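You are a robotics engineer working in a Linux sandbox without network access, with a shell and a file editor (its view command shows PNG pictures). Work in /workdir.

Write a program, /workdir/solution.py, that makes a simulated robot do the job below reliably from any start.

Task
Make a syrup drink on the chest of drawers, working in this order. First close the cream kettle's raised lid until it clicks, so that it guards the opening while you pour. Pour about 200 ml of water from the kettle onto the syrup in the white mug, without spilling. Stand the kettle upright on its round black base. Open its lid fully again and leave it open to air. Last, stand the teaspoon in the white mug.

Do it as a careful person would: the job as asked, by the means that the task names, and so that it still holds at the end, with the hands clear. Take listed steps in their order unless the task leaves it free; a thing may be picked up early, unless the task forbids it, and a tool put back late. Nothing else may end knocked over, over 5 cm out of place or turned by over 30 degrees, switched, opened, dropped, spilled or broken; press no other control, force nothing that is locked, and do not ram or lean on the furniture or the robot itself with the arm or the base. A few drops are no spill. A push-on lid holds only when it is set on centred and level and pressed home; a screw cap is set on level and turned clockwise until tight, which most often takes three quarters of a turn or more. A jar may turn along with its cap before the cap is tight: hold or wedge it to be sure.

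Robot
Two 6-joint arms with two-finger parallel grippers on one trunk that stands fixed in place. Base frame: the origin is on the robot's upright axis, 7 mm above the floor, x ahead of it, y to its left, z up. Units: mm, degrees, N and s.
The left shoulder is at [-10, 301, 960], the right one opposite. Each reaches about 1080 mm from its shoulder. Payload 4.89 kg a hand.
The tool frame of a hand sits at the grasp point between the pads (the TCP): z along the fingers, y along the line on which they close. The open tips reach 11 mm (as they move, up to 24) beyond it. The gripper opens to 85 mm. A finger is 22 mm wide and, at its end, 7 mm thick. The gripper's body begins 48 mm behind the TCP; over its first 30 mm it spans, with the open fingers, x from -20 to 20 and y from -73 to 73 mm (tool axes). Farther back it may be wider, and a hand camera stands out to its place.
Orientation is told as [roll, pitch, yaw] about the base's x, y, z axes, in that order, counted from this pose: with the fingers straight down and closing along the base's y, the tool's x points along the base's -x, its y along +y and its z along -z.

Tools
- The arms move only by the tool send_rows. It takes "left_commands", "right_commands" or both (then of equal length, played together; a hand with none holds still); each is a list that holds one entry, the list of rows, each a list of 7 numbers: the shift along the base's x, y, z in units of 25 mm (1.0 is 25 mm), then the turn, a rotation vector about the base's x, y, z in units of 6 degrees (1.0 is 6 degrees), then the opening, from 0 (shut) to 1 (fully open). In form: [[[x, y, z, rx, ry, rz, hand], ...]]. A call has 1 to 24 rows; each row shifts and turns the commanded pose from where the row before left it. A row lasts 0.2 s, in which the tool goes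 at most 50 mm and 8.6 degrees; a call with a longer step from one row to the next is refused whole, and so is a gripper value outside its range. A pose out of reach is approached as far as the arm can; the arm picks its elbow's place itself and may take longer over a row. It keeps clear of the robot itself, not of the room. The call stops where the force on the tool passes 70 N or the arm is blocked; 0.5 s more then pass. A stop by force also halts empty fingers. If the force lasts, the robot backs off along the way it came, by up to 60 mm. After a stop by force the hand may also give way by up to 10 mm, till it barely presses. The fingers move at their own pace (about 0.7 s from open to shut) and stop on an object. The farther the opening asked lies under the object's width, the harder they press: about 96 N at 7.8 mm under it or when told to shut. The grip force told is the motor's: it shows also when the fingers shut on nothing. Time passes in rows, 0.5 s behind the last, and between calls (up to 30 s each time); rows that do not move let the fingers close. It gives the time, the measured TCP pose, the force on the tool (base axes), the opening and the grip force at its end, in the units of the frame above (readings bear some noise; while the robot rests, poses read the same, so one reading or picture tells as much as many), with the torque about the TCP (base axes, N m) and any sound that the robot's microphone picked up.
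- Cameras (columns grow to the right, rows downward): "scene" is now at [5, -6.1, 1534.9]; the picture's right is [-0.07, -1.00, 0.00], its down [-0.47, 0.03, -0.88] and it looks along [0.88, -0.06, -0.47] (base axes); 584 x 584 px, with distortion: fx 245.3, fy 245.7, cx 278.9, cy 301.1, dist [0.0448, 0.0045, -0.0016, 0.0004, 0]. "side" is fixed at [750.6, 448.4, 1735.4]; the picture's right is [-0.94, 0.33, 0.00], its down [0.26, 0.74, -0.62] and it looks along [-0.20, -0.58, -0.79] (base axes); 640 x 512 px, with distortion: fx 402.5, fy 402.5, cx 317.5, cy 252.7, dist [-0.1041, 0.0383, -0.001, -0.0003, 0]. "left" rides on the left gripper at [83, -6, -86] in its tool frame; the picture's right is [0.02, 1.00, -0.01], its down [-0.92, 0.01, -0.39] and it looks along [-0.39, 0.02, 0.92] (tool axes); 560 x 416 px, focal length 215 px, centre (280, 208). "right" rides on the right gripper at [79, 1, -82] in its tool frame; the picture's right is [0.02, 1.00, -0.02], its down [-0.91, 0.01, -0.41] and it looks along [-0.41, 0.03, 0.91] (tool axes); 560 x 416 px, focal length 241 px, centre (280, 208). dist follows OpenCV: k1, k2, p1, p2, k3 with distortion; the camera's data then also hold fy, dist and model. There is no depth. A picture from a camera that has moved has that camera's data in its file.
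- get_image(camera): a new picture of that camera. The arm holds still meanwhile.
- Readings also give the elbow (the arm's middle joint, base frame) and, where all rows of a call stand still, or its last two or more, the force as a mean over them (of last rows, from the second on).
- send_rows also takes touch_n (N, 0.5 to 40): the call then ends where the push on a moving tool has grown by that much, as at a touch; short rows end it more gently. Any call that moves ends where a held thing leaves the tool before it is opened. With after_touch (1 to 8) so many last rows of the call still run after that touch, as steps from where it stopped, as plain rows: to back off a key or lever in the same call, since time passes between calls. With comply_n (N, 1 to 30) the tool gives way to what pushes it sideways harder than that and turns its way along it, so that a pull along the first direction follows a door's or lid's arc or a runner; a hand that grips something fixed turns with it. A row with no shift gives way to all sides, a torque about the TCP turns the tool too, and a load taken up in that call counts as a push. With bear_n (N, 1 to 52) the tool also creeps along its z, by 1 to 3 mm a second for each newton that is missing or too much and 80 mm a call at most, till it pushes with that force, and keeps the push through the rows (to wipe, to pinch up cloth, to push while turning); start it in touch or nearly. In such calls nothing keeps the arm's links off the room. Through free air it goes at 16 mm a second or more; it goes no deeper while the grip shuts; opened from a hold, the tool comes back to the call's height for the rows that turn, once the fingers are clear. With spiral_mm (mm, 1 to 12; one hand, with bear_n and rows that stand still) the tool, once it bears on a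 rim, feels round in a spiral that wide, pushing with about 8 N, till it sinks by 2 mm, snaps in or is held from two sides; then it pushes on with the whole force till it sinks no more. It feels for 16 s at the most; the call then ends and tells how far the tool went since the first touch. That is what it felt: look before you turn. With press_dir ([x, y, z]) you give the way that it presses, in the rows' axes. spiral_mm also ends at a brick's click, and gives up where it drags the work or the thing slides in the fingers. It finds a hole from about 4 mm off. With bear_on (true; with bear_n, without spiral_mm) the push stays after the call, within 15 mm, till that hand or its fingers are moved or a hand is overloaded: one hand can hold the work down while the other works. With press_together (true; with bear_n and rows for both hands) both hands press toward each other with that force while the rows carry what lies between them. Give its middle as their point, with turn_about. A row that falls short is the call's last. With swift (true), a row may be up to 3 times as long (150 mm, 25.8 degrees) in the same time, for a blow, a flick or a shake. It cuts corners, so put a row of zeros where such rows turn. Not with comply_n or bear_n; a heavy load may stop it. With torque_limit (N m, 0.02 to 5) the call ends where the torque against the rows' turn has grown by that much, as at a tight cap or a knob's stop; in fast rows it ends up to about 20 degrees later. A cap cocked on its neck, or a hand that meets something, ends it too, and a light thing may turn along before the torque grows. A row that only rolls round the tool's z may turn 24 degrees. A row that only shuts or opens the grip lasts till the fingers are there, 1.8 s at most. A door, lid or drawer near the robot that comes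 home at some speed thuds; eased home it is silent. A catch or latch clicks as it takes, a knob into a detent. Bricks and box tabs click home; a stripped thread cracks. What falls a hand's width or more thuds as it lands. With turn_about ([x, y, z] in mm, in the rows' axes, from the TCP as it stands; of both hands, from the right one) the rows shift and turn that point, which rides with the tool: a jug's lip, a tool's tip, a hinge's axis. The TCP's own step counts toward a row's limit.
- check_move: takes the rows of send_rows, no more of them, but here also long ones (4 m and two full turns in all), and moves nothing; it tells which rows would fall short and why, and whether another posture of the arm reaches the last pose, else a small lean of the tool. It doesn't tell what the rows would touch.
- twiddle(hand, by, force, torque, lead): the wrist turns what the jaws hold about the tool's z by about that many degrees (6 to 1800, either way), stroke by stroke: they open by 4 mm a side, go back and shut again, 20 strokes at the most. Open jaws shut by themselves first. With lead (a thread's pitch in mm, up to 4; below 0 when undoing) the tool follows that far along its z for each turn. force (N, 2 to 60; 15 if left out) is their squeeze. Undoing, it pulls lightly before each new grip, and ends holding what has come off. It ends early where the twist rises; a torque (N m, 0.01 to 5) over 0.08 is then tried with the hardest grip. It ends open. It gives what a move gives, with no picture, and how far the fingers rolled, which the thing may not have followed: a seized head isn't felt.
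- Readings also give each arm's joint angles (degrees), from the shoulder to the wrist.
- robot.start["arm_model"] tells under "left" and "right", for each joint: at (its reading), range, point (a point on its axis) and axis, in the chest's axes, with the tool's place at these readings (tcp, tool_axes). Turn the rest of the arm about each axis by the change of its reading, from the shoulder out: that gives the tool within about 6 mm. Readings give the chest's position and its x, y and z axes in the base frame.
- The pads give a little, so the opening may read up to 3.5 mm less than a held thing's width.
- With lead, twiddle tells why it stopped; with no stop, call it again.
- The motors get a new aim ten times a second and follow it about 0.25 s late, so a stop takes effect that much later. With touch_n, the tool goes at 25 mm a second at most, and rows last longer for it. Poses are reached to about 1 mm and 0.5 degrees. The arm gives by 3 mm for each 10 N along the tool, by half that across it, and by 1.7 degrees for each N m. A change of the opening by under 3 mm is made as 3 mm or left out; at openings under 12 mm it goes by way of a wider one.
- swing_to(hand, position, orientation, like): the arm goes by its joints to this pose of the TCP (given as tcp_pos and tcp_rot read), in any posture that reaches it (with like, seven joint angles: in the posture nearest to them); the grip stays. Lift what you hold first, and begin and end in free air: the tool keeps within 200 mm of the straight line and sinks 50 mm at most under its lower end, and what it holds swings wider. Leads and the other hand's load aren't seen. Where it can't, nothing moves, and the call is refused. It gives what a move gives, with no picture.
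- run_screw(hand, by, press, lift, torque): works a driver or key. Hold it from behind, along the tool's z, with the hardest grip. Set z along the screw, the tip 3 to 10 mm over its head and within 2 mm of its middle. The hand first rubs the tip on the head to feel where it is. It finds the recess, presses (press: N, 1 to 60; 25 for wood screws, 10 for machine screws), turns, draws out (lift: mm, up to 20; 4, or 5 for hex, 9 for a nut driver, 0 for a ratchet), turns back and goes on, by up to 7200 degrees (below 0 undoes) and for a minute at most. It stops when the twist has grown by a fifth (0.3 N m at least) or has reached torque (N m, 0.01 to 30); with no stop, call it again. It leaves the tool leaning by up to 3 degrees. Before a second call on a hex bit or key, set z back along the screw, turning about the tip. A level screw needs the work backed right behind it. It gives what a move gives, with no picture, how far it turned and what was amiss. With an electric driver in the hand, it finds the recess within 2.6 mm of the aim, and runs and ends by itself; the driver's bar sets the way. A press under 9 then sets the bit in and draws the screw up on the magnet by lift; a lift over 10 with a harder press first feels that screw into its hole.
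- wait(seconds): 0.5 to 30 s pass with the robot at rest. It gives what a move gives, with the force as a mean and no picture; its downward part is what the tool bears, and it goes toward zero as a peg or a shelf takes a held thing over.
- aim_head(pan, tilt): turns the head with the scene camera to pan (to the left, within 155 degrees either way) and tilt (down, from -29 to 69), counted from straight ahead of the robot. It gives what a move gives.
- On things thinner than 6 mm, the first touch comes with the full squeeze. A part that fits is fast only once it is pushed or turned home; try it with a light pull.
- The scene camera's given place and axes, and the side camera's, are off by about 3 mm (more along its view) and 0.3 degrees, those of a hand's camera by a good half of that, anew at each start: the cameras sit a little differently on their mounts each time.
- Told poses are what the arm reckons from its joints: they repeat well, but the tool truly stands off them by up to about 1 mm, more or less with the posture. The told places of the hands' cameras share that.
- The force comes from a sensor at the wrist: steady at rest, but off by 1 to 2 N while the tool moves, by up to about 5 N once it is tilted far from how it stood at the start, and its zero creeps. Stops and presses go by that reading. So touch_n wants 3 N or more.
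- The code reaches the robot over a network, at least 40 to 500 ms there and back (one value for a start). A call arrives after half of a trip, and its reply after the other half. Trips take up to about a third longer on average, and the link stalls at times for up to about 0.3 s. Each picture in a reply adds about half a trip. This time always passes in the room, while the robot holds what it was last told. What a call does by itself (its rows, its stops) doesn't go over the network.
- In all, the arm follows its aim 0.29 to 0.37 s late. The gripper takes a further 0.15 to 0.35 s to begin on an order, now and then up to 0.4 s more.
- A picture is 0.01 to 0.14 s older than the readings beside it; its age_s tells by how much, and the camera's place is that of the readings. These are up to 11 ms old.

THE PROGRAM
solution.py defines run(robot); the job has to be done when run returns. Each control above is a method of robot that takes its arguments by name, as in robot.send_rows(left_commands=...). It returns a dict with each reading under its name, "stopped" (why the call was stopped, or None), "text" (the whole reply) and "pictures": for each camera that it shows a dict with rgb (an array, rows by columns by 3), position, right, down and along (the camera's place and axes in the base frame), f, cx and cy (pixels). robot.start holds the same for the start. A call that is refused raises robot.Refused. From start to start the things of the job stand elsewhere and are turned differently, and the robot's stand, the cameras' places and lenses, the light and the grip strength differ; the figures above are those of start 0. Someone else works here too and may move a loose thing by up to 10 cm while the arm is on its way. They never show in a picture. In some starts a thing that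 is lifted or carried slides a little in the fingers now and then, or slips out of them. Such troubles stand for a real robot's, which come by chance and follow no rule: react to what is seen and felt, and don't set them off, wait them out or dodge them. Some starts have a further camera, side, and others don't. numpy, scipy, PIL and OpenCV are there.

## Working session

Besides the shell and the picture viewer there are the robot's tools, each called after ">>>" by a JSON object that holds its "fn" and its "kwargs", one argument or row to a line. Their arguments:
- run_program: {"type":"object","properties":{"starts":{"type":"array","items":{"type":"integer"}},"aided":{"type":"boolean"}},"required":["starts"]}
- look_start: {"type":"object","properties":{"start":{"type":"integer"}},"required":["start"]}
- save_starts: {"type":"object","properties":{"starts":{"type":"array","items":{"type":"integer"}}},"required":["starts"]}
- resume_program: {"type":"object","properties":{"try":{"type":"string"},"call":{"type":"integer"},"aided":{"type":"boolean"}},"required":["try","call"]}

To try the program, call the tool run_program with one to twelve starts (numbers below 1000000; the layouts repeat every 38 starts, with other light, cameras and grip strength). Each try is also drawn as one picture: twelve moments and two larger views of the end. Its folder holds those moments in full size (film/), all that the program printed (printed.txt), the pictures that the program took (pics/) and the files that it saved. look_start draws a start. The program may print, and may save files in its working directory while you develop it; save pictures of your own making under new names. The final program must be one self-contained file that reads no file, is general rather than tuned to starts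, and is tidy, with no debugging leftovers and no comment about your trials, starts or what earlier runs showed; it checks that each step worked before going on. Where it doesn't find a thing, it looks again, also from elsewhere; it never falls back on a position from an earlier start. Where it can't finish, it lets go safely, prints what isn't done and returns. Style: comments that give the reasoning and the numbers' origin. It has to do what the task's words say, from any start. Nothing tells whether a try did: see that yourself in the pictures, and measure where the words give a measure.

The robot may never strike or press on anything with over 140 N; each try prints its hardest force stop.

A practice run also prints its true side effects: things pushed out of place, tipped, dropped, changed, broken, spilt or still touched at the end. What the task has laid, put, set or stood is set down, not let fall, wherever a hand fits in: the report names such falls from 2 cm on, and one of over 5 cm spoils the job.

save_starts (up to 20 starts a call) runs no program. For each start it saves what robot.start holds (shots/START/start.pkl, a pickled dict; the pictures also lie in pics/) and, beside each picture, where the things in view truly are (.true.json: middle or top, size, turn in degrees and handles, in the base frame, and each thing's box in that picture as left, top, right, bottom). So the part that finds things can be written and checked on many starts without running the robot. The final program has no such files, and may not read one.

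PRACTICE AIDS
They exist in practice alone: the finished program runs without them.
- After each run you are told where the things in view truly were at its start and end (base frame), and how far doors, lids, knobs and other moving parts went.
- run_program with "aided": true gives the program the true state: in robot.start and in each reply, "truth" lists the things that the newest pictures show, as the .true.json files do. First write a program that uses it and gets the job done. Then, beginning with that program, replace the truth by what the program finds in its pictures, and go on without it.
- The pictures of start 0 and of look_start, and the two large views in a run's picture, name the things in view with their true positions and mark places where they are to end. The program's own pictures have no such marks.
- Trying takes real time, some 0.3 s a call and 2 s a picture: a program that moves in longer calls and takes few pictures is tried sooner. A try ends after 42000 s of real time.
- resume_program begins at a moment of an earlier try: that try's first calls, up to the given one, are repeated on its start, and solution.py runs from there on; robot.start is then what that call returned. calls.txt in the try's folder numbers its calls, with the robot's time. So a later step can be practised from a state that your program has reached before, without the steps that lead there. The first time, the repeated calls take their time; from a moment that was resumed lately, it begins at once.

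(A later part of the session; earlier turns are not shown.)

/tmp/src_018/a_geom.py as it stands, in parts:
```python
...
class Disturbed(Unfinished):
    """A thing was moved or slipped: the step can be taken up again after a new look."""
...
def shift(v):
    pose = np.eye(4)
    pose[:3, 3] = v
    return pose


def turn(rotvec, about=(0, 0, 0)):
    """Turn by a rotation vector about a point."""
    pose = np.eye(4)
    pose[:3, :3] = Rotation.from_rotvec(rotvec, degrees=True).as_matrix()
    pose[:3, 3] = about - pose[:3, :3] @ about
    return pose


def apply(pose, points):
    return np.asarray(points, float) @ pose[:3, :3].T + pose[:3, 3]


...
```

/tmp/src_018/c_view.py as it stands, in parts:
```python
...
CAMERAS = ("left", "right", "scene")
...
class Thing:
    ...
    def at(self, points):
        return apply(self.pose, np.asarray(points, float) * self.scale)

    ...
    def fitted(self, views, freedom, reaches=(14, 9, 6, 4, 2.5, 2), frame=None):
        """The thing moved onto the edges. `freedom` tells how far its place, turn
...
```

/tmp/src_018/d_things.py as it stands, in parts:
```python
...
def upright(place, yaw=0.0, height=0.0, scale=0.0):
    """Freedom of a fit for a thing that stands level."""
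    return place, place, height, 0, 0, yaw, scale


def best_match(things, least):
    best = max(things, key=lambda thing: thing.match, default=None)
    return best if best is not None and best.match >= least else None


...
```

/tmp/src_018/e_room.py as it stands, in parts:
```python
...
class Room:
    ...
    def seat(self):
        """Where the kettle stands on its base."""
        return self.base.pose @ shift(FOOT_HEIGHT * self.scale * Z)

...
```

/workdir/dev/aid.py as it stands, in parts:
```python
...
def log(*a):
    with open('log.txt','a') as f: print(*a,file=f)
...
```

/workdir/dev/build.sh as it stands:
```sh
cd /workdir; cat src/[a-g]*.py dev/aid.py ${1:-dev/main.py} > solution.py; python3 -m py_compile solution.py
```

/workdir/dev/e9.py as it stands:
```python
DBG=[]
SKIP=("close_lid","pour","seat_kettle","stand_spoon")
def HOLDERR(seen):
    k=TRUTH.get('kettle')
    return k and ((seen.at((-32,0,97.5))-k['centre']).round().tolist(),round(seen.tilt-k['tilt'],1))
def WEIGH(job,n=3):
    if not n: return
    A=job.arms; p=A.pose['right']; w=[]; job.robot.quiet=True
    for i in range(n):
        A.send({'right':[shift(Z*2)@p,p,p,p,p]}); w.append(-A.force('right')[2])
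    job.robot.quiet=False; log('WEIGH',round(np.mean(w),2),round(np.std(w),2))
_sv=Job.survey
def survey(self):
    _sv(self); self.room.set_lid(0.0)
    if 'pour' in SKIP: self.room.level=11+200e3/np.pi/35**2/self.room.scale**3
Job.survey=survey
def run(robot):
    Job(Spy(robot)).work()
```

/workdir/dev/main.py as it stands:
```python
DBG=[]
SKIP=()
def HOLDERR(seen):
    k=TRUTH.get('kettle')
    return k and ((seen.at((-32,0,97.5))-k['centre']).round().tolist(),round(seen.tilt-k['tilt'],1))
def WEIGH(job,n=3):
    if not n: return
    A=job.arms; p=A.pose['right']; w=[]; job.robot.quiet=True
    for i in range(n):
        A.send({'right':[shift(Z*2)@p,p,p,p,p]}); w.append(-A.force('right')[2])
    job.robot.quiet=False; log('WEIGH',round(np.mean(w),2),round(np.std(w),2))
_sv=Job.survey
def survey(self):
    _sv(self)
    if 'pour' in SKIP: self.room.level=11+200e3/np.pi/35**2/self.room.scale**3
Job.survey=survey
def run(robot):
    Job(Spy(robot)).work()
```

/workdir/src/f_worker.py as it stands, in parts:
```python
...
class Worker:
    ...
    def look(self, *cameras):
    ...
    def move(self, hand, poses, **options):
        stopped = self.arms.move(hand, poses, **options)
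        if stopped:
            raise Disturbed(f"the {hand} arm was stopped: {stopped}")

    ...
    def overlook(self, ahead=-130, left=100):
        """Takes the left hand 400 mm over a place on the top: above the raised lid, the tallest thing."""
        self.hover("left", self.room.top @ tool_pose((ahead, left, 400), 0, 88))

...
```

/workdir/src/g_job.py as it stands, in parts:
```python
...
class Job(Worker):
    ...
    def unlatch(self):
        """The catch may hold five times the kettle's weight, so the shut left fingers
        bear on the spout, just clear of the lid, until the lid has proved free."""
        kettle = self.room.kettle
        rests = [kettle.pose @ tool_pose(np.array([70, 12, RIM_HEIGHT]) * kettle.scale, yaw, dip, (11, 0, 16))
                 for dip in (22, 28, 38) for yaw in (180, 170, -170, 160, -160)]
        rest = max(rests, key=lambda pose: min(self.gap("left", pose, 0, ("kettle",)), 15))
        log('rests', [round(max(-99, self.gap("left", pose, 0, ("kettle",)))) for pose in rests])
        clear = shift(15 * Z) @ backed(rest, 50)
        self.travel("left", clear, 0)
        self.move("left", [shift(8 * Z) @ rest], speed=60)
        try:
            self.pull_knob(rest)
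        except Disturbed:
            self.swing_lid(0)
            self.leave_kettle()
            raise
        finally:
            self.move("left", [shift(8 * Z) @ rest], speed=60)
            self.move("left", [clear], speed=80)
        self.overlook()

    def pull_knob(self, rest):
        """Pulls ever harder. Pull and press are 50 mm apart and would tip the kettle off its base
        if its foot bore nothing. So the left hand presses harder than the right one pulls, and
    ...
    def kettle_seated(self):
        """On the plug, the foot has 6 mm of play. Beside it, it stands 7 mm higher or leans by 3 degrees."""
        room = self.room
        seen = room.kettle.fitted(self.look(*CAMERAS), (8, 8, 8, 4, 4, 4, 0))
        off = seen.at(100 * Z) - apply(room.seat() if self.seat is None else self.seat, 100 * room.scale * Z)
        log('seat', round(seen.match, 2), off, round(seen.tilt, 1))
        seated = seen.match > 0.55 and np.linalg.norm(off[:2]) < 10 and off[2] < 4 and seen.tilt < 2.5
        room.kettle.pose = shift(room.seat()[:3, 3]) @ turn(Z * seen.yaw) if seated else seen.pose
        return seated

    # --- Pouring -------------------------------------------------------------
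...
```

```bash
cd /workdir && python3 - <<'E'
s=open('src/g_job.py').read()
a='''        off = seen.at(100 * Z) - apply(room.seat() if self.seat is None else self.seat, 100 * room.scale * Z)
        log('seat', round(seen.match, 2), off, round(seen.tilt, 1))
        seated = seen.match > 0.55 and np.linalg.norm(off[:2]) < 10 and off[2] < 4 and seen.tilt < 2.5
        room.kettle.pose = shift(room.seat()[:3, 3]) @ turn(Z * seen.yaw) if seated else seen.pose
        return seated
'''
b='''        middle = seen.at(100 * Z)
        off = middle - apply(room.seat() if self.seat is None else self.seat, 100 * room.scale * Z)
        log('seat', round(seen.match, 2), off, round(seen.tilt, 1), HOLDERR(seen))
        if seen.match < 0.55:
            raise Disturbed("the kettle is not where it was")
        seated = np.linalg.norm(off[:2]) < 11 and off[2] < 4 and seen.tilt < 2.5
        room.kettle.pose = shift((*middle[:2], room.seat()[2, 3])) @ turn(Z * seen.yaw) if seated else seen.pose
        return seated
'''
assert a in s; s=s.replace(a,b)
a='''            self.move("left", [clear], speed=80)
        self.overlook()
'''
b='''            self.move("left", [clear], speed=80)
        # The kettle has slid on its plug. A swing past the stop would tip it, and it would rock the lid forward again.
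        self.overlook()
        self.room.kettle = best_match([kettle.fitted(self.look(*CAMERAS), upright(8, 3))], 0.55) or kettle
'''
assert a in s; s=s.replace(a,b)
open('src/g_job.py','w').write(s)
E
grep -n -A6 "^def upright\|^def best_match" src/*.py; sed -n 95,189p src/c_view.py; sh dev/build.sh dev/e9.py
```

```text
src/d_things.py:100:def upright(place, yaw=0.0, height=0.0, scale=0.0):
src/d_things.py-101-    """Freedom of a fit for a thing that stands level."""
src/d_things.py-102-    return place, place, height, 0, 0, yaw, scale
src/d_things.py-103-
src/d_things.py-104-
src/d_things.py:105:def best_match(things, least):
src/d_things.py-106-    best = max(things, key=lambda thing: thing.match, default=None)
src/d_things.py-107-    return best if best is not None and best.match >= least else None
src/d_things.py-108-
src/d_things.py-109-
src/d_things.py-110-def search_kettle(views):
src/d_things.py-111-    """A light body between a black base and a dark top, anywhere within reach."""
def grid(*ranges):
    return np.stack(np.meshgrid(*ranges, indexing="ij"), -1).astype(float)


def ring(radius, height, angles):
    return np.asarray(radius)[..., None] * heading(np.asarray(angles, float)) + np.asarray(height)[..., None] * Z


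def edge(points, brighter, shown=True):
    """Outline rows: point, direction of the edge, direction to its brighter side."""
    rows = np.c_[points, np.gradient(points, axis=0), np.broadcast_to(brighter, points.shape)]
    return rows[np.broadcast_to(shown, len(rows))]


def flanks(centres, radii, eye, light):
    """The two outlines of a light or dark round body, as seen from the eye."""
    steps = np.gradient(centres, axis=0)
    along, radii = unit(steps), np.broadcast_to(radii, len(centres))
    slope = np.gradient(radii) / np.linalg.norm(steps, axis=1)
    height = np.sum((eye - centres) * along, axis=1)
    level = eye - centres - height[:, None] * along
    cos = np.clip((radii + slope * height) / np.linalg.norm(level, axis=1), -1, 1)[:, None]
    outwards = [cos * unit(level) + side * np.sqrt(1 - cos**2) * np.cross(along, unit(level)) for side in (-1, 1)]
    return np.vstack([edge(centres + radii[:, None] * out, -out if light else out, np.abs(cos[:, 0]) < 0.9)
                      for out in outwards])


class Thing:
    """A pose and a scale for a shape whose outline(eye) is known at scale 1."""

    def __init__(self, outline, pose, scale, colour=LIGHT):
        self.outline, self.pose, self.scale, self.colour = outline, pose, scale, colour
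        self.match = 0.0

    @property
    def place(self):
        return self.pose[:3, 3]

    @property
    def yaw(self):
        return bearing(self.pose[:3, 0])

    @property
    def tilt(self):
        return float(np.degrees(np.arccos(min(self.pose[2, 2], 1.0))))

    def at(self, points):
        return apply(self.pose, np.asarray(points, float) * self.scale)

    def moved(self, pose):
        return Thing(self.outline, pose, self.scale, self.colour)

    def seen_edges(self, view):
        """Points of the outline in sight, with the direction across it to the brighter side."""
        rows = self.outline(apply(np.linalg.inv(self.pose), view.eye) / self.scale)
        rows = rows[view.sees(self.at(rows[:, :3]))]
        points, along, brighter = self.at(rows[:, :3]), *(rows[:, i:i + 3] @ self.pose[:3, :3].T for i in (3, 6))
        across = unit(np.cross(along, points - view.eye))
        return points, across * np.sign(np.sum(across * brighter, axis=1))[:, None]

    def fitted(self, views, freedom, reaches=(14, 9, 6, 4, 2.5, 2), frame=None):
        """The thing moved onto the edges. `freedom` tells how far its place, turn
        and scale may be off, along and about the base's axes or those of `frame`.
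        The cameras' errors are solved for as well, which weighs the views
        fairly. `match` is the share of the outline found."""
        thing = self.moved(self.pose)
        doubt = np.r_[freedom, CAMERA_DOUBT.ravel()] + 1e-6
        total = np.zeros(len(doubt))
        for reach in reaches:
            normal, right_side, hits = np.diag(doubt**-2), -total / doubt**2, [np.zeros(5)]
            axes, pivot = (np.eye(3), thing.place) if frame is None else (frame[:3, :3], frame[:3, 3])
            for view in views:
                points, across = thing.seen_edges(view)
                if len(points) == 0:
                    continue
                arm, first = points - pivot, 7 + 6 * CAMERAS.index(view.camera)
                slopes = np.zeros((len(points), len(doubt)))
                slopes[:, :7] = np.c_[across @ axes, np.radians(np.cross(arm, across)) @ axes, np.sum(arm * across, axis=1)]
                slopes[:, first:first + 6] = np.c_[across @ view.axes.T,
                                                   np.radians(np.cross(points - view.eye, across)) @ view.axes.T]
                expected = points + across * (slopes[:, 7:] @ total[7:])[:, None]
                offset, contrast = view.edges(expected, across, reach, self.colour)
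                noise = np.hypot(0.7 * view.pixel_size(points), 0.7)
                weight = np.clip(contrast / 0.1 - 0.5, 0, 1) / (1 + (offset / np.maximum(noise, reach / 2))**2)**2
                normal += slopes.T * (weight / noise**2) @ slopes
                right_side += slopes.T @ (weight / noise**2 * offset)
                hits.append((contrast > 0.06) & (np.abs(offset) < 1.5 * noise))
            step = np.linalg.solve(normal, right_side)
            total += step
            thing.pose = shift(axes @ step[:3]) @ turn(axes @ step[3:6], pivot) @ thing.pose
            thing.scale *= 1 + step[6]
            thing.match = np.concatenate(hits).mean()
        return thing
```

>>> {"fn": "resume_program", "kwargs": {
  "try": "018_start237",
  "call": 164
}}

```text
start 237: the program ran to its end; ended at 260 s after 64 calls; force stops 0; side effects: none; picture: runs/025_start237/film.png
truly, at the start (base frame, mm): kettle lid middle [794.0, -151.0, 1082.0], turned to 82.0 degrees (shut 0.0, open 82.0); kettle middle [791.0, -129.0, 924.0], turned -85.0 degrees; mug middle [813.0, 117.0, 857.0], turned 131.0 degrees; kettle base middle [789.0, -97.0, 821.0], turned -85.0 degrees; teaspoon middle [797.0, 319.0, 817.0], turned 63.0 degrees
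truly, at the end (base frame, mm): kettle lid middle [795.0, -146.0, 1082.0], turned to 82.0 degrees (shut 0.0, open 82.0); kettle middle [792.0, -124.0, 924.0], turned -83.0 degrees; mug middle [813.0, 117.0, 857.0], turned 131.0 degrees; kettle base middle [789.0, -98.0, 821.0], turned -85.0 degrees; teaspoon middle [797.0, 319.0, 817.0], turned 63.0 degrees
truly, parts that move: kettle lid turns from 0 (shut) to 82 (open) degrees: 82 at the start, -0 to 82 on the way, 82 at the end; kettle switch turns from 0 (shut) to 14 (open) degrees: 0 at the start, 0 to 0 on the way, 0 at the end; top chest drawer slides from 0 (shut) to 343 (open) mm: 0 at the start, 0 to 0 on the way, 0 at the end
```

```bash
cd /workdir && sh dev/build.sh && cat dev/M.sh
```

```text
cd /workdir; (for k in 0 1; do OMP_NUM_THREADS=1 python3 dev/mock.py "range($k,38,2)" $1 $2 > /tmp/m$k.txt 2>&1 & done; wait); cat /tmp/m[0-1].txt | grep -v ^Poured | sed -e "s/('handle', (-90, 12)), //; s/ t .*lip/ /; s/knob.*//; s/'//g; s/\.0//g; s/[][(),]//g; s/watch//" | cut -c1-170 | tr '\n' '|'; echo
```

>>> {"fn": "run_program", "kwargs": {
  "starts": [248,237,286,266,267,268,269,270,271,272,273,274]
}}

```text
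start 248: the program ran to its end; ended at 308 s after 225 calls; force stops 0; side effects: none; picture: runs/026_start248/film.png
truly, at the start (base frame, mm): kettle lid middle [710.0, -258.0, 1078.0], turned to 82.0 degrees (shut 0.0, open 82.0); kettle middle [711.0, -236.0, 919.0], turned -95.0 degrees; mug middle [752.0, 166.0, 853.0], turned 100.0 degrees; kettle base middle [714.0, -205.0, 817.0], turned -95.0 degrees; teaspoon middle [668.0, 63.0, 813.0], turned -10.0 degrees; tumbler middle [628.0, 217.0, 852.0], turned -53.0 degrees; flask cup middle [853.0, 108.0, 1038.0], turned -114.0 degrees
truly, at the end (base frame, mm): kettle lid middle [707.0, -254.0, 1078.0], turned to 81.9 degrees (shut 0.0, open 82.0); kettle middle [709.0, -232.0, 919.0], turned -96.0 degrees; mug middle [752.0, 166.0, 853.0], turned 100.0 degrees; kettle base middle [714.0, -205.0, 817.0], turned -95.0 degrees; teaspoon middle [760.0, 141.0, 870.0], turned 122.0 degrees
truly, parts that move: kettle lid turns from 0 (shut) to 82 (open) degrees: 82 at the start, -0 to 82 on the way, 81.9 at the end; kettle switch turns from 0 (shut) to 14 (open) degrees: 0 at the start, 0 to 0 on the way, 0 at the end; top chest drawer slides from 0 (shut) to 343 (open) mm: 0 at the start, 0 to 0 on the way, 0 at the end; second chest drawer slides from 0 (shut) to 343 (open) mm: 0 at the start, 0 to 0 on the way, 0 at the end
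Poured 210 ml.

start 237: the program ran to its end; ended at 294 s after 252 calls; force stops 0; side effects: none; picture: runs/026_start237/film.png
truly, at the start (base frame, mm): kettle lid middle [794.0, -151.0, 1082.0], turned to 82.0 degrees (shut 0.0, open 82.0); kettle middle [791.0, -129.0, 924.0], turned -85.0 degrees; mug middle [813.0, 117.0, 857.0], turned 131.0 degrees; kettle base middle [789.0, -97.0, 821.0], turned -85.0 degrees; teaspoon middle [797.0, 319.0, 817.0], turned 63.0 degrees
truly, at the end (base frame, mm): kettle lid middle [793.0, -147.0, 1082.0], turned to 82.0 degrees (shut 0.0, open 82.0); kettle middle [790.0, -126.0, 924.0], turned -84.0 degrees; mug middle [813.0, 117.0, 857.0], turned 131.0 degrees; kettle base middle [789.0, -98.0, 821.0], turned -85.0 degrees; teaspoon middle [833.0, 102.0, 874.0], turned 178.0 degrees
truly, parts that move: kettle lid turns from 0 (shut) to 82 (open) degrees: 82 at the start, -0 to 82 on the way, 82 at the end; kettle switch turns from 0 (shut) to 14 (open) degrees: 0 at the start, 0 to 0 on the way, 0 at the end; top chest drawer slides from 0 (shut) to 343 (open) mm: 0 at the start, 0 to 0 on the way, 0 at the end; second chest drawer slides from 0 (shut) to 343 (open) mm: 0 at the start, 0 to 0 on the way, 0 at the end
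Poured 197 ml.

start 286: the program ran to its end; ended at 366 s after 281 calls; force stops 0; side effects: none; picture: runs/026_start286/film.png
truly, at the start (base frame, mm): kettle lid middle [710.0, -258.0, 1078.0], turned to 82.0 degrees (shut 0.0, open 82.0); kettle middle [711.0, -236.0, 919.0], turned -95.0 degrees; mug middle [752.0, 166.0, 853.0], turned 100.0 degrees; kettle base middle [714.0, -204.0, 817.0], turned -95.0 degrees; teaspoon middle [668.0, 63.0, 813.0], turned -10.0 degrees; kettle switch middle [613.0, -252.0, 844.0], turned to 0.0 degrees (shut 0.0, open 14.0)
truly, at the end (base frame, mm): kettle lid middle [710.0, -252.0, 1078.0], turned to 82.0 degrees (shut 0.0, open 82.0); kettle middle [711.0, -230.0, 919.0], turned -95.0 degrees; mug middle [752.0, 166.0, 853.0], turned 100.0 degrees; kettle base middle [714.0, -204.0, 817.0], turned -95.0 degrees; teaspoon middle [759.0, 130.0, 875.0], turned 104.0 degrees
truly, parts that move: kettle lid turns from 0 (shut) to 82 (open) degrees: 82 at the start, -0 to 82 on the way, 82 at the end; kettle switch turns from 0 (shut) to 14 (open) degrees: 0 at the start, 0 to 0 on the way, 0 at the end; top chest drawer slides from 0 (shut) to 343 (open) mm: 0 at the start, 0 to 0 on the way, 0 at the end; second chest drawer slides from 0 (shut) to 343 (open) mm: 0 at the start, 0 to 0 on the way, 0 at the end
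Poured 199 ml.
Trouble: the lid is not fully open.
Trouble: the spoon was moved.

start 266: the program ran to its end; ended at 369 s after 288 calls; force stops 0; side effects: none; picture: runs/026_start266/film.png
truly, at the start (base frame, mm): kettle lid middle [755.0, -349.0, 1036.0], turned to 82.0 degrees (shut 0.0, open 82.0); kettle middle [757.0, -328.0, 881.0], turned -97.0 degrees; mug middle [827.0, -72.0, 817.0], turned 98.0 degrees; kettle base middle [760.0, -297.0, 782.0], turned -97.0 degrees; teaspoon middle [830.0, 129.0, 778.0], turned -89.0 degrees
truly, at the end (base frame, mm): kettle lid middle [755.0, -350.0, 1036.0], turned to 81.9 degrees (shut 0.0, open 82.0); kettle middle [757.0, -329.0, 882.0], turned -96.0 degrees; mug middle [827.0, -72.0, 817.0], turned 98.0 degrees; kettle base middle [760.0, -297.0, 782.0], turned -97.0 degrees; teaspoon middle [837.0, -83.0, 834.0], turned -164.0 degrees
truly, parts that move: kettle lid turns from 0 (shut) to 82 (open) degrees: 82 at the start, -0 to 82 on the way, 81.9 at the end; kettle switch turns from 0 (shut) to 14 (open) degrees: 0 at the start, 0 to 0 on the way, 0 at the end; top chest drawer slides from 0 (shut) to 334 (open) mm: 0 at the start, 0 to 0 on the way, 0 at the end; second chest drawer slides from 0 (shut) to 334 (open) mm: 0 at the start, 0 to 0 on the way, 0 at the end
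Poured 197 ml.
Trouble: the kettle had come off its base.

start 267: the program ran to its end; ended at 356 s after 275 calls; force stops 0; side effects: none; picture: runs/026_start267/film.png
truly, at the start (base frame, mm): kettle lid middle [806.0, -153.0, 1097.0], turned to 82.0 degrees (shut 0.0, open 82.0); kettle middle [804.0, -130.0, 936.0], turned -87.0 degrees; mug middle [769.0, 132.0, 869.0], turned -88.0 degrees; kettle base middle [803.0, -99.0, 832.0], turned -87.0 degrees; teaspoon middle [709.0, 431.0, 828.0], turned -148.0 degrees
truly, at the end (base frame, mm): kettle lid middle [808.0, -158.0, 1097.0], turned to 81.9 degrees (shut 0.0, open 82.0); kettle middle [806.0, -135.0, 936.0], turned -86.0 degrees; mug middle [769.0, 132.0, 869.0], turned -88.0 degrees; kettle base middle [803.0, -99.0, 832.0], turned -87.0 degrees; teaspoon middle [777.0, 148.0, 886.0], turned 164.0 degrees
truly, parts that move: kettle lid turns from 0 (shut) to 82 (open) degrees: 82 at the start, -0 to 82 on the way, 81.9 at the end; kettle switch turns from 0 (shut) to 14 (open) degrees: 0 at the start, 0 to 0.1 on the way, 0 at the end; top chest drawer slides from 0 (shut) to 348 (open) mm: 0 at the start, 0 to 0 on the way, 0 at the end; second chest drawer slides from 0 (shut) to 348 (open) mm: 0 at the start, 0 to 0 on the way, 0 at the end
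Poured 194 ml.
Trouble: the kettle had come off its base.

start 268: the program ran to its end; ended at 320 s after 248 calls; force stops 0; side effects: none; picture: runs/026_start268/film.png
truly, at the start (base frame, mm): kettle lid middle [742.0, -316.0, 1060.0], turned to 82.0 degrees (shut 0.0, open 82.0); kettle middle [744.0, -295.0, 905.0], turned -96.0 degrees; mug middle [747.0, -41.0, 839.0], turned -76.0 degrees; kettle base middle [747.0, -264.0, 804.0], turned -96.0 degrees; teaspoon middle [825.0, 252.0, 800.0], turned -68.0 degrees; kettle switch middle [647.0, -309.0, 830.0], turned to 0.0 degrees (shut 0.0, open 14.0)
truly, at the end (base frame, mm): kettle lid middle [742.0, -312.0, 1060.0], turned to 82.0 degrees (shut 0.0, open 82.0); kettle middle [743.0, -290.0, 905.0], turned -95.0 degrees; mug middle [747.0, -41.0, 839.0], turned -76.0 degrees; kettle base middle [746.0, -264.0, 804.0], turned -95.0 degrees; teaspoon middle [751.0, -27.0, 856.0], turned 151.0 degrees
truly, parts that move: kettle lid turns from 0 (shut) to 82 (open) degrees: 82 at the start, -0 to 82 on the way, 82 at the end; kettle switch turns from 0 (shut) to 14 (open) degrees: 0 at the start, 0 to 0 on the way, 0 at the end; top chest drawer slides from 0 (shut) to 337 (open) mm: 0 at the start, 0 to 0 on the way, 0 at the end; second chest drawer slides from 0 (shut) to 337 (open) mm: 0 at the start, 0 to 0 on the way, 0 at the end
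Poured 190 ml.
Trouble: the lid is not fully open.

start 269: the program ran to its end; ended at 403 s after 234 calls; force stops 0; side effects: none; picture: runs/026_start269/film.png
truly, at the start (base frame, mm): kettle lid middle [753.0, -217.0, 1081.0], turned to 82.0 degrees (shut 0.0, open 82.0); kettle middle [751.0, -196.0, 922.0], turned -88.0 degrees; mug middle [628.0, 322.0, 856.0], turned 35.0 degrees; kettle base middle [750.0, -164.0, 820.0], turned -88.0 degrees; teaspoon middle [764.0, 352.0, 815.0], turned -66.0 degrees
truly, at the end (base frame, mm): kettle lid middle [752.0, -214.0, 1081.0], turned to 81.9 degrees (shut 0.0, open 82.0); kettle middle [751.0, -193.0, 922.0], turned -89.0 degrees; mug middle [628.0, 322.0, 856.0], turned 35.0 degrees; kettle base middle [750.0, -164.0, 820.0], turned -88.0 degrees; teaspoon middle [608.0, 305.0, 873.0], turned 59.0 degrees
truly, parts that move: kettle lid turns from 0 (shut) to 82 (open) degrees: 82 at the start, -0 to 82 on the way, 81.9 at the end; kettle switch turns from 0 (shut) to 14 (open) degrees: 0 at the start, 0 to 0.1 on the way, 0 at the end; top chest drawer slides from 0 (shut) to 343 (open) mm: 0 at the start, 0 to 0 on the way, 0 at the end
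Poured 199 ml.
Trouble: the spoon was moved.

start 270: the program ran to its end; ended at 469 s after 270 calls; force stops 0; side effects: none; picture: runs/026_start270/film.png
truly, at the start (base frame, mm): kettle lid middle [773.0, -304.0, 1087.0], turned to 82.0 degrees (shut 0.0, open 82.0); kettle middle [774.0, -282.0, 925.0], turned -92.0 degrees; mug middle [789.0, -12.0, 858.0], turned -1.0 degrees; kettle base middle [775.0, -250.0, 821.0], turned -92.0 degrees; teaspoon middle [866.0, 325.0, 816.0], turned 176.0 degrees
truly, at the end (base frame, mm): kettle lid middle [771.0, -301.0, 1087.0], turned to 81.8 degrees (shut 0.0, open 82.0); kettle middle [770.0, -278.0, 926.0], turned -91.0 degrees; mug middle [789.0, -12.0, 858.0], turned -1.0 degrees; kettle base middle [775.0, -249.0, 821.0], turned -92.0 degrees; teaspoon middle [779.0, -10.0, 875.0], turned -163.0 degrees
truly, parts that move: kettle lid turns from 0 (shut) to 82 (open) degrees: 82 at the start, -0 to 82 on the way, 81.8 at the end; kettle switch turns from 0 (shut) to 14 (open) degrees: 0 at the start, 0 to 0 on the way, 0 at the end; top chest drawer slides from 0 (shut) to 350 (open) mm: 0 at the start, 0 to 0 on the way, 0 at the end
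Poured 199 ml.
Trouble: the left arm was stopped: stopped in row 4 (left hand): the held thing left the tool; the commanded pose is now the measured one.

start 271: the program ran to its end; ended at 310 s after 222 calls; force stops 0; side effects: none; picture: runs/026_start271/film.png
truly, at the start (base frame, mm): kettle lid middle [693.0, -347.0, 1096.0], turned to 82.0 degrees (shut 0.0, open 82.0); kettle middle [695.0, -324.0, 935.0], turned -96.0 degrees; mug middle [699.0, -89.0, 868.0], turned 132.0 degrees; kettle base middle [698.0, -293.0, 831.0], turned -96.0 degrees; teaspoon middle [652.0, 243.0, 827.0], turned -108.0 degrees; tumbler middle [633.0, 50.0, 866.0], turned -123.0 degrees
truly, at the end (base frame, mm): kettle lid middle [693.0, -342.0, 1096.0], turned to 82.0 degrees (shut 0.0, open 82.0); kettle middle [694.0, -319.0, 935.0], turned -95.0 degrees; mug middle [699.0, -89.0, 868.0], turned 132.0 degrees; kettle base middle [698.0, -293.0, 831.0], turned -96.0 degrees; teaspoon middle [719.0, -106.0, 885.0], turned 164.0 degrees
truly, parts that move: kettle lid turns from 0 (shut) to 82 (open) degrees: 82 at the start, -0 to 82 on the way, 82 at the end; kettle switch turns from 0 (shut) to 14 (open) degrees: 0 at the start, 0 to 0 on the way, 0 at the end; top chest drawer slides from 0 (shut) to 348 (open) mm: 0 at the start, 0 to 0 on the way, 0 at the end
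Poured 198 ml.

start 272: the program ran to its end; ended at 344 s after 219 calls; force stops 0; side effects: none; picture: runs/026_start272/film.png
truly, at the start (base frame, mm): kettle lid middle [728.0, -212.0, 1073.0], turned to 82.0 degrees (shut 0.0, open 82.0); kettle middle [727.0, -190.0, 914.0], turned -89.0 degrees; mug middle [753.0, 114.0, 848.0], turned -104.0 degrees; kettle base middle [726.0, -159.0, 812.0], turned -89.0 degrees; teaspoon middle [588.0, 382.0, 808.0], turned -20.0 degrees
truly, at the end (base frame, mm): kettle lid middle [723.0, -210.0, 1073.0], turned to 81.8 degrees (shut 0.0, open 82.0); kettle middle [722.0, -189.0, 914.0], turned -89.0 degrees; mug middle [753.0, 114.0, 848.0], turned -104.0 degrees; kettle base middle [726.0, -159.0, 812.0], turned -89.0 degrees; teaspoon middle [766.0, 133.0, 865.0], turned -163.0 degrees
truly, parts that move: kettle lid turns from 0 (shut) to 82 (open) degrees: 82 at the start, 0 to 82 on the way, 81.8 at the end; kettle switch turns from 0 (shut) to 14 (open) degrees: 0 at the start, 0 to 0 on the way, 0 at the end; top chest drawer slides from 0 (shut) to 343 (open) mm: 0 at the start, 0 to 0 on the way, 0 at the end
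Poured 191 ml.

start 273: the program ran to its end; ended at 322 s after 228 calls; force stops 0; side effects: none; picture: runs/026_start273/film.png
truly, at the start (base frame, mm): kettle lid middle [788.0, -179.0, 1048.0], turned to 82.0 degrees (shut 0.0, open 82.0); kettle middle [787.0, -157.0, 893.0], turned -88.0 degrees; mug middle [795.0, 92.0, 827.0], turned 122.0 degrees; kettle base middle [786.0, -127.0, 792.0], turned -88.0 degrees; teaspoon middle [626.0, 375.0, 788.0], turned -54.0 degrees; tumbler middle [716.0, 208.0, 826.0], turned -129.0 degrees
truly, at the end (base frame, mm): kettle lid middle [786.0, -174.0, 1048.0], turned to 81.9 degrees (shut 0.0, open 82.0); kettle middle [785.0, -152.0, 893.0], turned -89.0 degrees; mug middle [795.0, 92.0, 827.0], turned 122.0 degrees; kettle base middle [786.0, -127.0, 792.0], turned -88.0 degrees; teaspoon middle [821.0, 76.0, 848.0], turned 178.0 degrees
truly, parts that move: kettle lid turns from 0 (shut) to 82 (open) degrees: 82 at the start, -0 to 82 on the way, 81.9 at the end; kettle switch turns from 0 (shut) to 14 (open) degrees: 0 at the start, 0 to 0 on the way, 0 at the end; top chest drawer slides from 0 (shut) to 336 (open) mm: 0 at the start, 0 to 0 on the way, 0 at the end
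Poured 195 ml.

start 274: the program ran to its end; ended at 302 s after 237 calls; force stops 0; side effects: none; picture: runs/026_start274/film.png
truly, at the start (base frame, mm): kettle lid middle [766.0, -264.0, 1089.0], turned to 82.0 degrees (shut 0.0, open 82.0); kettle middle [765.0, -241.0, 927.0], turned -88.0 degrees; mug middle [814.0, 1.0, 859.0], turned -6.0 degrees; kettle base middle [764.0, -209.0, 822.0], turned -88.0 degrees; teaspoon middle [641.0, 361.0, 818.0], turned 0.0 degrees
truly, at the end (base frame, mm): kettle lid middle [763.0, -265.0, 1089.0], turned to 81.9 degrees (shut 0.0, open 82.0); kettle middle [761.0, -242.0, 927.0], turned -86.0 degrees; mug middle [814.0, 1.0, 859.0], turned -6.0 degrees; kettle base middle [764.0, -209.0, 822.0], turned -88.0 degrees; teaspoon middle [805.0, 5.0, 876.0], turned -149.0 degrees
truly, parts that move: kettle lid turns from 0 (shut) to 82 (open) degrees: 82 at the start, -0 to 82 on the way, 81.9 at the end; kettle switch turns from 0 (shut) to 14 (open) degrees: 0 at the start, 0 to 0 on the way, 0 at the end; top chest drawer slides from 0 (shut) to 351 (open) mm: 0 at the start, 0 to 0 on the way, 0 at the end
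Poured 193 ml.
```

```bash
cd /workdir && for n in 266 267; do echo "=== $n"; awk '/== seat_kettle/{f=1} /== stand_spoon/{f=0} f' runs/026_start$n/log.txt | grep -v '^  #.* l ' | cut -c1-95 | awk '!/^  #/ || prev!~/^pull/ {print} {prev=$0}' | head -75; done
```

```text
=== 266
== seat_kettle
lean 0
  #142 162.6 r [744.9, -416.0, 951.7] F [-0.25, 1.85, -11.53] g 22.0 81
hold 0.89 [ 3.9 -0.6 -1.7] None
base 0.6530612244897959 [ 0.7  1.7 -0. ]
lean 0
  #147 167.3 r [745.6, -415.1, 941.7] F [-0.6, 1.6, -11.1] g 22.0 81
hold 0.87 [-0.6  0.2  0.9] None
lean 0
  #151 169.4 r [745.7, -415.4, 935.1] F [0.0, 2.0, -10.5] g 22.0 80
  #152 173.2 r [745.2, -416.6, 924.5] F [-0.3, 1.6, -8.0] g 22.0 81 stopped in row 16 (right ha
  #153 175.1 r [745.5, -415.5, 924.5] F [0.06, 1.51, -2.11] g 47.2 0
  #154 177.1 r [662.2, -406.0, 941.2] F [0.7, 1.7, -0.6] g 47.2 0
seat 0.86 [-0.6 -0.6 -0.3] 0.8 None
== open_lid
seat 0.86 [-0.6 -0.7 -0.6] 0.7 None
  #161 181.2 r [704.2, -280.1, 1027.4] F [0.0, 1.6, -0.6] g 50.0 0
take 0.9 [-2.5  0.   1.4]
  #165 183.8 r [750.5, -285.1, 1015.4] F [0.0, 1.1, -0.5] g 50.0 0
  #166 185.8 r [750.2, -285.2, 1015.5] F [-0.31, 1.24, -0.35] g 22.0 81
rests [23, 23, 23, -99, 19, 21, 21, 22, -99, 11, 19, 20, 11, -99, 5]
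pull 0.2 3.7 0.0 -2.7
pull -0.1 9.7 -0.1 -2.6
pull 5.9 15.2 -0.1 -2.5
pull 8.8 14.7 -0.1 -2.5
pull 15.4 19.5 0.1 -2.4
pull 13.6 26.1 0.0 -2.3
pull 18.1 24.8 0.2 -2.3
pull 19.7 31.7 0.4 -2.3
pull 21.0 36.8 0.4 -2.2
pull 23.4 39.7 0.8 -2.1
pull 6.8 40.3 11.2 -2.2
  #182 207.4 r [746.8, -303.3, 1044.3] F [-3.4, -2.3, 6.8] g 22.0 81
freed -7.5
  #183 208.9 r [745.4, -318.4, 1053.8] F [-2.4, -2.5, 3.8] g 22.0 80
freed -4.5
  #190 220.2 r [738.9, -370.5, 1060.1] F [0.6, -6.0, 2.3] g 22.0 81
  #191 223.2 r [737.5, -380.3, 1055.7] F [2.2, 0.8, 1.1] g 22.0 81
  #192 225.1 r [737.8, -380.2, 1056.5] F [0.04, -0.11, -0.31] g 46.8 0
  #193 226.7 r [690.3, -386.5, 1057.5] F [0.5, 0.2, 0.1] g 46.8 0
  #194 228.5 r [690.5, -383.1, 1058.8] F [-0.1, -0.3, 0.2] g 50.0 0
lid 88.5 0.76
seat 0.9 [-1.2 12.6  0.8] 3.4 None
  #200 235.7 r [659.2, -395.3, 931.4] F [0.1, 1.7, 0.0] g 50.0 0
take 0.84 [1.7 0.3 1.5]
  #204 238.8 r [742.1, -405.0, 911.4] F [-0.1, 1.9, -0.4] g 50.0 0
  #205 240.8 r [742.0, -404.6, 911.4] F [-0.12, 3.42, -0.31] g 22.0 81
hold 0.88 [-0.1 -1.2  2.3] None
  #209 242.5 r [742.2, -405.1, 913.4] F [0.6, 1.9, -8.7] g 22.0 80
  #210 243.6 r [742.4, -405.3, 917.6] F [-0.3, 1.9, -12.1] g 22.0 80
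  #211 244.8 r [742.1, -404.9, 923.3] F [-0.1, 1.8, -11.7] g 22.0 81
  #212 245.8 r [742.3, -405.1, 927.1] F [-0.2, 1.7, -12.3] g 22.0 81
  #213 246.9 r [741.7, -405.6, 933.1] F [0.4, 1.4, -12.0] g 22.0 81
  #214 247.9 r [741.5, -405.2, 939.2] F [0.3, 1.6, -12.2] g 22.0 81
lean 0
  #215 249.0 r [743.3, -417.1, 943.0] F [-0.1, 1.7, -11.1] g 22.0 81
hold 0.89 [ 0.3 -0.7  1.9] None
base 0.625 [1.1 1.7 0. ]
lean 0
  #220 255.4 r [743.5, -416.8, 931.4] F [0.3, 2.0, -11.4] g 22.4 81
hold 0.9 [ 1.3 -0.9 -3.5] None
lean 0
  #224 257.4 r [743.8, -416.2, 934.4] F [0.0, 1.8, -11.6] g 22.4 81
hold 0.91 [-1.3  0.1 -1.2] None
lean 0
  #228 259.3 r [744.3, -416.4, 930.2] F [0.0, 2.1, -11.4] g 22.4 81
  #229 263.2 r [743.8, -416.1, 918.3] F [0.5, 1.0, -7.5] g 22.4 81 stopped in row 16 (right han
  #230 265.0 r [744.0, -416.2, 918.2] F [0.07, 2.03, -1.68] g 47.2 0
  #231 267.1 r [661.3, -407.2, 936.4] F [0.3, 1.4, -0.5] g 47.2 0
seat 0.88 [ 0.7  0.4 -0.5] 0.6 None
  #235 273.1 r [694.3, -388.3, 1058.5] F [-0.2, 0.2, 0.3] g 50.0 0
lid 82.5 0.64
  #238 282.6 r [400.3, -379.8, 1280.0] F [0.3, 0.0, -0.1] g 85.3 0
  #245 294.4 r [690.8, -297.9, 1161.3] F [-0.3, -0.4, 0.3] g 85.3 0
  #247 297.1 r [620.2, -368.4, 1066.4] F [0.7, 1.5, 0.1] g 85.3 0
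=== 267
== seat_kettle
lean 0
  #132 152.7 r [806.0, -221.9, 1000.1] F [-0.6, 0.9, -9.2] g 23.0 63
hold 0.91 [6.3 0.6 0.2] None
base 0.7058823529411765 [ 2.6 -0.9  0. ]
lean 0
  #137 157.8 r [807.4, -221.7, 988.4] F [-0.4, 1.3, -9.5] g 23.0 62
hold 0.91 [ 0.4 -0.   0.2] None
lean 0
  #141 159.6 r [808.3, -221.9, 983.2] F [-0.6, 0.0, -9.2] g 23.0 63
  #142 163.5 r [808.5, -221.8, 972.0] F [-0.4, 1.0, -5.3] g 23.0 62 stopped in row 16 (right ha
  #143 165.1 r [808.5, -221.9, 972.0] F [-0.6, 0.73, 0.39] g 47.4 0
  #144 167.0 r [725.2, -227.3, 990.0] F [-0.2, 0.7, 1.6] g 47.4 0
seat 0.87 [-0.5 -0.2 -0.2] 0.5 None
== open_lid
seat 0.89 [-0.6 -0.2 -0.3] 0.4 None
  #151 170.9 r [746.9, -89.9, 1086.9] F [-0.9, 0.6, 1.8] g 50.6 0
take 0.94 [-0.4  0.4  0.8]
  #155 173.2 r [793.2, -86.8, 1075.8] F [-0.7, -0.1, 1.4] g 50.6 0
  #156 174.9 r [793.3, -86.7, 1075.9] F [-0.48, 0.99, 1.86] g 23.0 63
rests [25, 25, 26, 25, 21, 24, 24, 24, 24, 14, 22, 22, 13, 23, 4]
pull 0.3 7.9 0.0 -3.2
pull 0.0 12.4 0.0 -3.1
pull 4.4 14.3 0.0 -3.0
pull 6.6 14.7 0.0 -3.0
pull 11.6 15.9 0.1 -3.0
pull 9.7 22.5 0.1 -2.6
pull 13.8 22.7 0.1 -2.6
pull 16.0 28.4 0.2 -2.5
pull 6.7 29.9 8.3 -2.7
  #170 192.8 r [792.9, -104.4, 1103.0] F [-1.7, -4.5, 4.8] g 23.0 62
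freed -3.1999999999999997
  #171 194.3 r [794.1, -118.6, 1113.8] F [-3.5, -2.8, 2.5] g 23.0 63
freed -0.8999999999999999
  #178 204.7 r [797.3, -176.7, 1121.6] F [-1.0, -1.8, -0.6] g 23.0 62
  #179 207.7 r [798.6, -187.3, 1117.6] F [-1.8, 1.5, -2.6] g 23.0 63
  #180 209.8 r [798.6, -187.4, 1117.7] F [-1.33, 2.81, 0.53] g 46.7 0
  #181 211.5 r [752.1, -201.3, 1119.3] F [-1.2, 1.5, 0.2] g 46.7 0
  #182 213.1 r [752.0, -198.0, 1120.9] F [-1.5, 1.3, 0.2] g 49.9 0
lid 89.0 0.88
seat 0.96 [-1.6 14.4  2.4] 3.2 None
  #188 219.9 r [722.8, -214.5, 987.4] F [-0.1, 0.8, 3.2] g 49.9 0
take 0.86 [0.4 0.5 0.8]
  #192 222.8 r [806.5, -210.0, 969.2] F [-0.3, 0.9, 2.4] g 49.9 0
  #193 224.7 r [806.3, -209.7, 969.3] F [-0.72, 1.97, 2.39] g 22.7 63
hold 0.91 [ 0.1 -1.   1.1] None
  #197 226.2 r [806.5, -209.8, 970.9] F [-1.4, 1.0, -5.9] g 22.7 62
  #198 227.1 r [806.3, -210.4, 974.4] F [-0.2, -0.8, -8.5] g 23.0 63
  #199 228.1 r [806.6, -210.5, 979.2] F [-0.6, 0.6, -9.7] g 23.0 62
  #200 229.1 r [806.7, -210.4, 984.8] F [-0.5, 0.5, -10.1] g 23.0 63
  #201 230.0 r [806.1, -210.4, 990.7] F [-0.4, -0.1, -10.5] g 23.0 63
  #202 231.0 r [806.2, -210.4, 997.1] F [-0.1, 0.0, -9.2] g 23.0 63
lean 0
  #203 231.9 r [807.5, -222.3, 999.5] F [-0.6, 0.9, -9.0] g 23.0 62
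hold 0.9 [ 0.1 -0.6  1.4] None
base 0.6470588235294118 [4.4 0.2 0. ]
lean 0
  #208 238.2 r [813.6, -229.4, 998.2] F [-0.3, 0.4, -10.0] g 23.0 62
lean 0
  #209 239.4 r [813.3, -229.2, 988.6] F [0.3, 0.8, -9.1] g 23.0 62
hold 0.92 [-0.2 -0.1  0.1] None
lean 0
  #213 241.3 r [813.1, -229.0, 981.8] F [-0.7, 0.6, -9.7] g 23.0 62
  #214 245.2 r [812.1, -228.5, 970.8] F [-1.1, 1.3, -4.9] g 23.0 63 stopped in row 17 (right ha
  #215 247.1 r [812.1, -228.8, 970.6] F [-0.8, 2.0, -3.3] g 23.0 63 stopped in row 6 (right han
  #216 249.0 r [811.9, -228.9, 970.8] F [-0.8, 1.8, -4.4] g 23.0 63 stopped in row 6 (right han
  #217 251.4 r [812.0, -229.3, 970.4] F [-0.49, 0.83, 0.74] g 47.4 0
  #218 253.5 r [729.3, -232.6, 988.2] F [0.5, 0.3, 1.9] g 47.4 0
seat 0.87 [-4.4  2.4 -0.1] 0.3 None
  #222 259.5 r [757.5, -207.3, 1121.2] F [-1.7, 1.3, 0.0] g 50.6 0
lid 83.0 0.8
  #225 268.6 r [401.3, -380.1, 1279.0] F [-0.6, -1.1, 0.5] g 85.1 0
  #232 281.2 r [727.5, -105.4, 1222.9] F [0.0, -1.8, 1.0] g 85.1 0
  #234 283.9 r [657.6, -174.9, 1127.9] F [0.0, 0.3, 1.1] g 85.1 0
  #236 288.4 r [756.6, -208.0, 1121.0] F [-1.2, 1.0, 0.4] g 50.6 0
```

```bash
cd /workdir && for d in runs/026_*; do echo "$d: $(grep '^WEIGH' $d/log.txt | awk '{w[NR]=$2} END{printf "%.0f", (w[1]-w[NR])/0.00981}') ml; maxpull $(grep '^pull' $d/log.txt | awk 'BEGIN{m=0}{if($2>m)m=$2}END{print m}') grip $(grep -m1 ' g 2[2-4]\.' $d/log.txt | awk '{print $NF}'); $(grep '^seat\|^lid\|^lean [1-9]' $d/log.txt | sed 's/None//; s/  */ /g' | uniq | tr '\n' '|')"; done
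```

```text
runs/026_start237: 234 ml; maxpull 37.6 grip 30; lid 82.5 0.29|seat 0.86 [ 1.9 -0.1 -2.2] 0.7 |seat 0.86 [ 1.8 -0.3 -2.3] 0.6 |lid 82.5 0.32|seat 0.92 [-1.1 3.5 -0.7] 0.3 |
runs/026_start248: 158 ml; maxpull 22.9 grip 39; lid 83.0 0.85|lean 8|lean 12|seat 0.87 [ 1.2 3.4 -0.7] 0.7 |seat 0.87 [ 1.2 3.5 -0.8] 0.7 |lid 83.0 0.8|seat 0.92 [-1.9 5.5 -2.4] 0.8 |
runs/026_start266: 223 ml; maxpull 23.4 grip 80; lid 83.0 0.68|seat 0.86 [-0.6 -0.6 -0.3] 0.8 |seat 0.86 [-0.6 -0.7 -0.6] 0.7 |lid 88.5 0.76|seat 0.9 [-1.2 12.6 0.8] 3.4 |seat 0.88 [ 0.7 0.4 -0.5] 0.6 |lid 82.5 0.64|lid 82.5 0.71|seat 0.92 [-0.2 -0.1 -2.4] 0.7 |seat 0.92 [-0.3 -0.1 -2.5] 0.7 |
runs/026_start267: 189 ml; maxpull 16.0 grip 63; lid 83.0 0.81|seat 0.87 [-0.5 -0.2 -0.2] 0.5 |seat 0.89 [-0.6 -0.2 -0.3] 0.4 |lid 89.0 0.88|seat 0.96 [-1.6 14.4 2.4] 3.2 |seat 0.87 [-4.4 2.4 -0.1] 0.3 |lid 83.0 0.8|lid 83.0 0.87|seat 0.93 [-4.1 2.1 -1.4] 0.2 |
runs/026_start268: 188 ml; maxpull 15.9 grip 66; lid 82.5 0.74|seat 0.86 [-0.9 -0.2 -1.3] 0.6 |seat 0.86 [-0.8 -0.2 -1.2] 0.6 |lid 75.0 0.72|lid 75.0 0.66|seat 0.92 [-2.5 4. -0.8] 0.2 |lid 82.5 0.76|seat 0.92 [-3. 4. -1.] 0.3 |
runs/026_start269: 277 ml; maxpull 9.8 grip 82; lid 82.5 0.9|seat 0.86 [ 0.1 -0.2 -2.3] 0.6 |seat 0.86 [ 0.1 -0.3 -2.3] 0.6 |lid 82.5 0.9|seat 0.92 [-0.9 4.4 -2. ] 0.4 |
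runs/026_start270: 178 ml; maxpull 19.5 grip 71; lid 83.0 0.98|seat 0.88 [-0.9 -0.4 -0.9] 0.6 |seat 0.87 [-1.1 -0.3 -1. ] 0.6 |lid 83.5 0.98|seat 0.93 [-6.3 3.8 -1.3] 0.5 |
runs/026_start271: 206 ml; maxpull 15.6 grip 86; lid 82.5 0.54|seat 0.83 [ 0.2 -0.2 -1.6] 0.5 |seat 0.84 [ 0.2 -0.2 -1.7] 0.6 |lid 82.5 0.52|seat 0.91 [-1.3 4. -0.4] 0.2 |
runs/026_start272: 172 ml; maxpull 11.3 grip 69; lid 82.5 0.74|seat 0.86 [ 2. -0.7 -1.1] 0.3 |seat 0.86 [ 2.1 -0.8 -1.1] 0.3 |lid 82.5 0.72|seat 0.9 [-3.8 0.7 -0.9] 0.1 |
runs/026_start273: 206 ml; maxpull 38.4 grip 42; lid 82.5 0.83|seat 0.87 [ 0. -0.5 -1.9] 0.8 |seat 0.88 [-0. -0.5 -1.9] 0.9 |lid 82.5 0.85|seat 0.91 [-3. 7.8 -0.8] 0.6 |
runs/026_start274: 548 ml; maxpull 10.7 grip 23; lid 83.0 0.92|seat 0.84 [-0.8 -0.2 -1.1] 0.7 |seat 0.86 [-0.7 -0.4 -1.2] 0.7 |lid 83.0 0.95|seat 0.93 [-6.6 -1. -2. ] 0.3 |
runs/026_start286: 204 ml; maxpull 33.7 grip 64; lid 82.5 0.73|lean 2|lean 4|lean 2|seat 0.88 [ 0.7 0.1 -1.3] 0.7 |seat 0.87 [ 0.6 0.1 -1.2] 0.7 |lid 76.5 0.73|lid 76.5 0.72|seat 0.92 [ 0.5 7.1 -0.7] 0.2 |lid 82.5 0.78|seat 0.93 [-0.5 7.1 -0.7] 0.2 |
```

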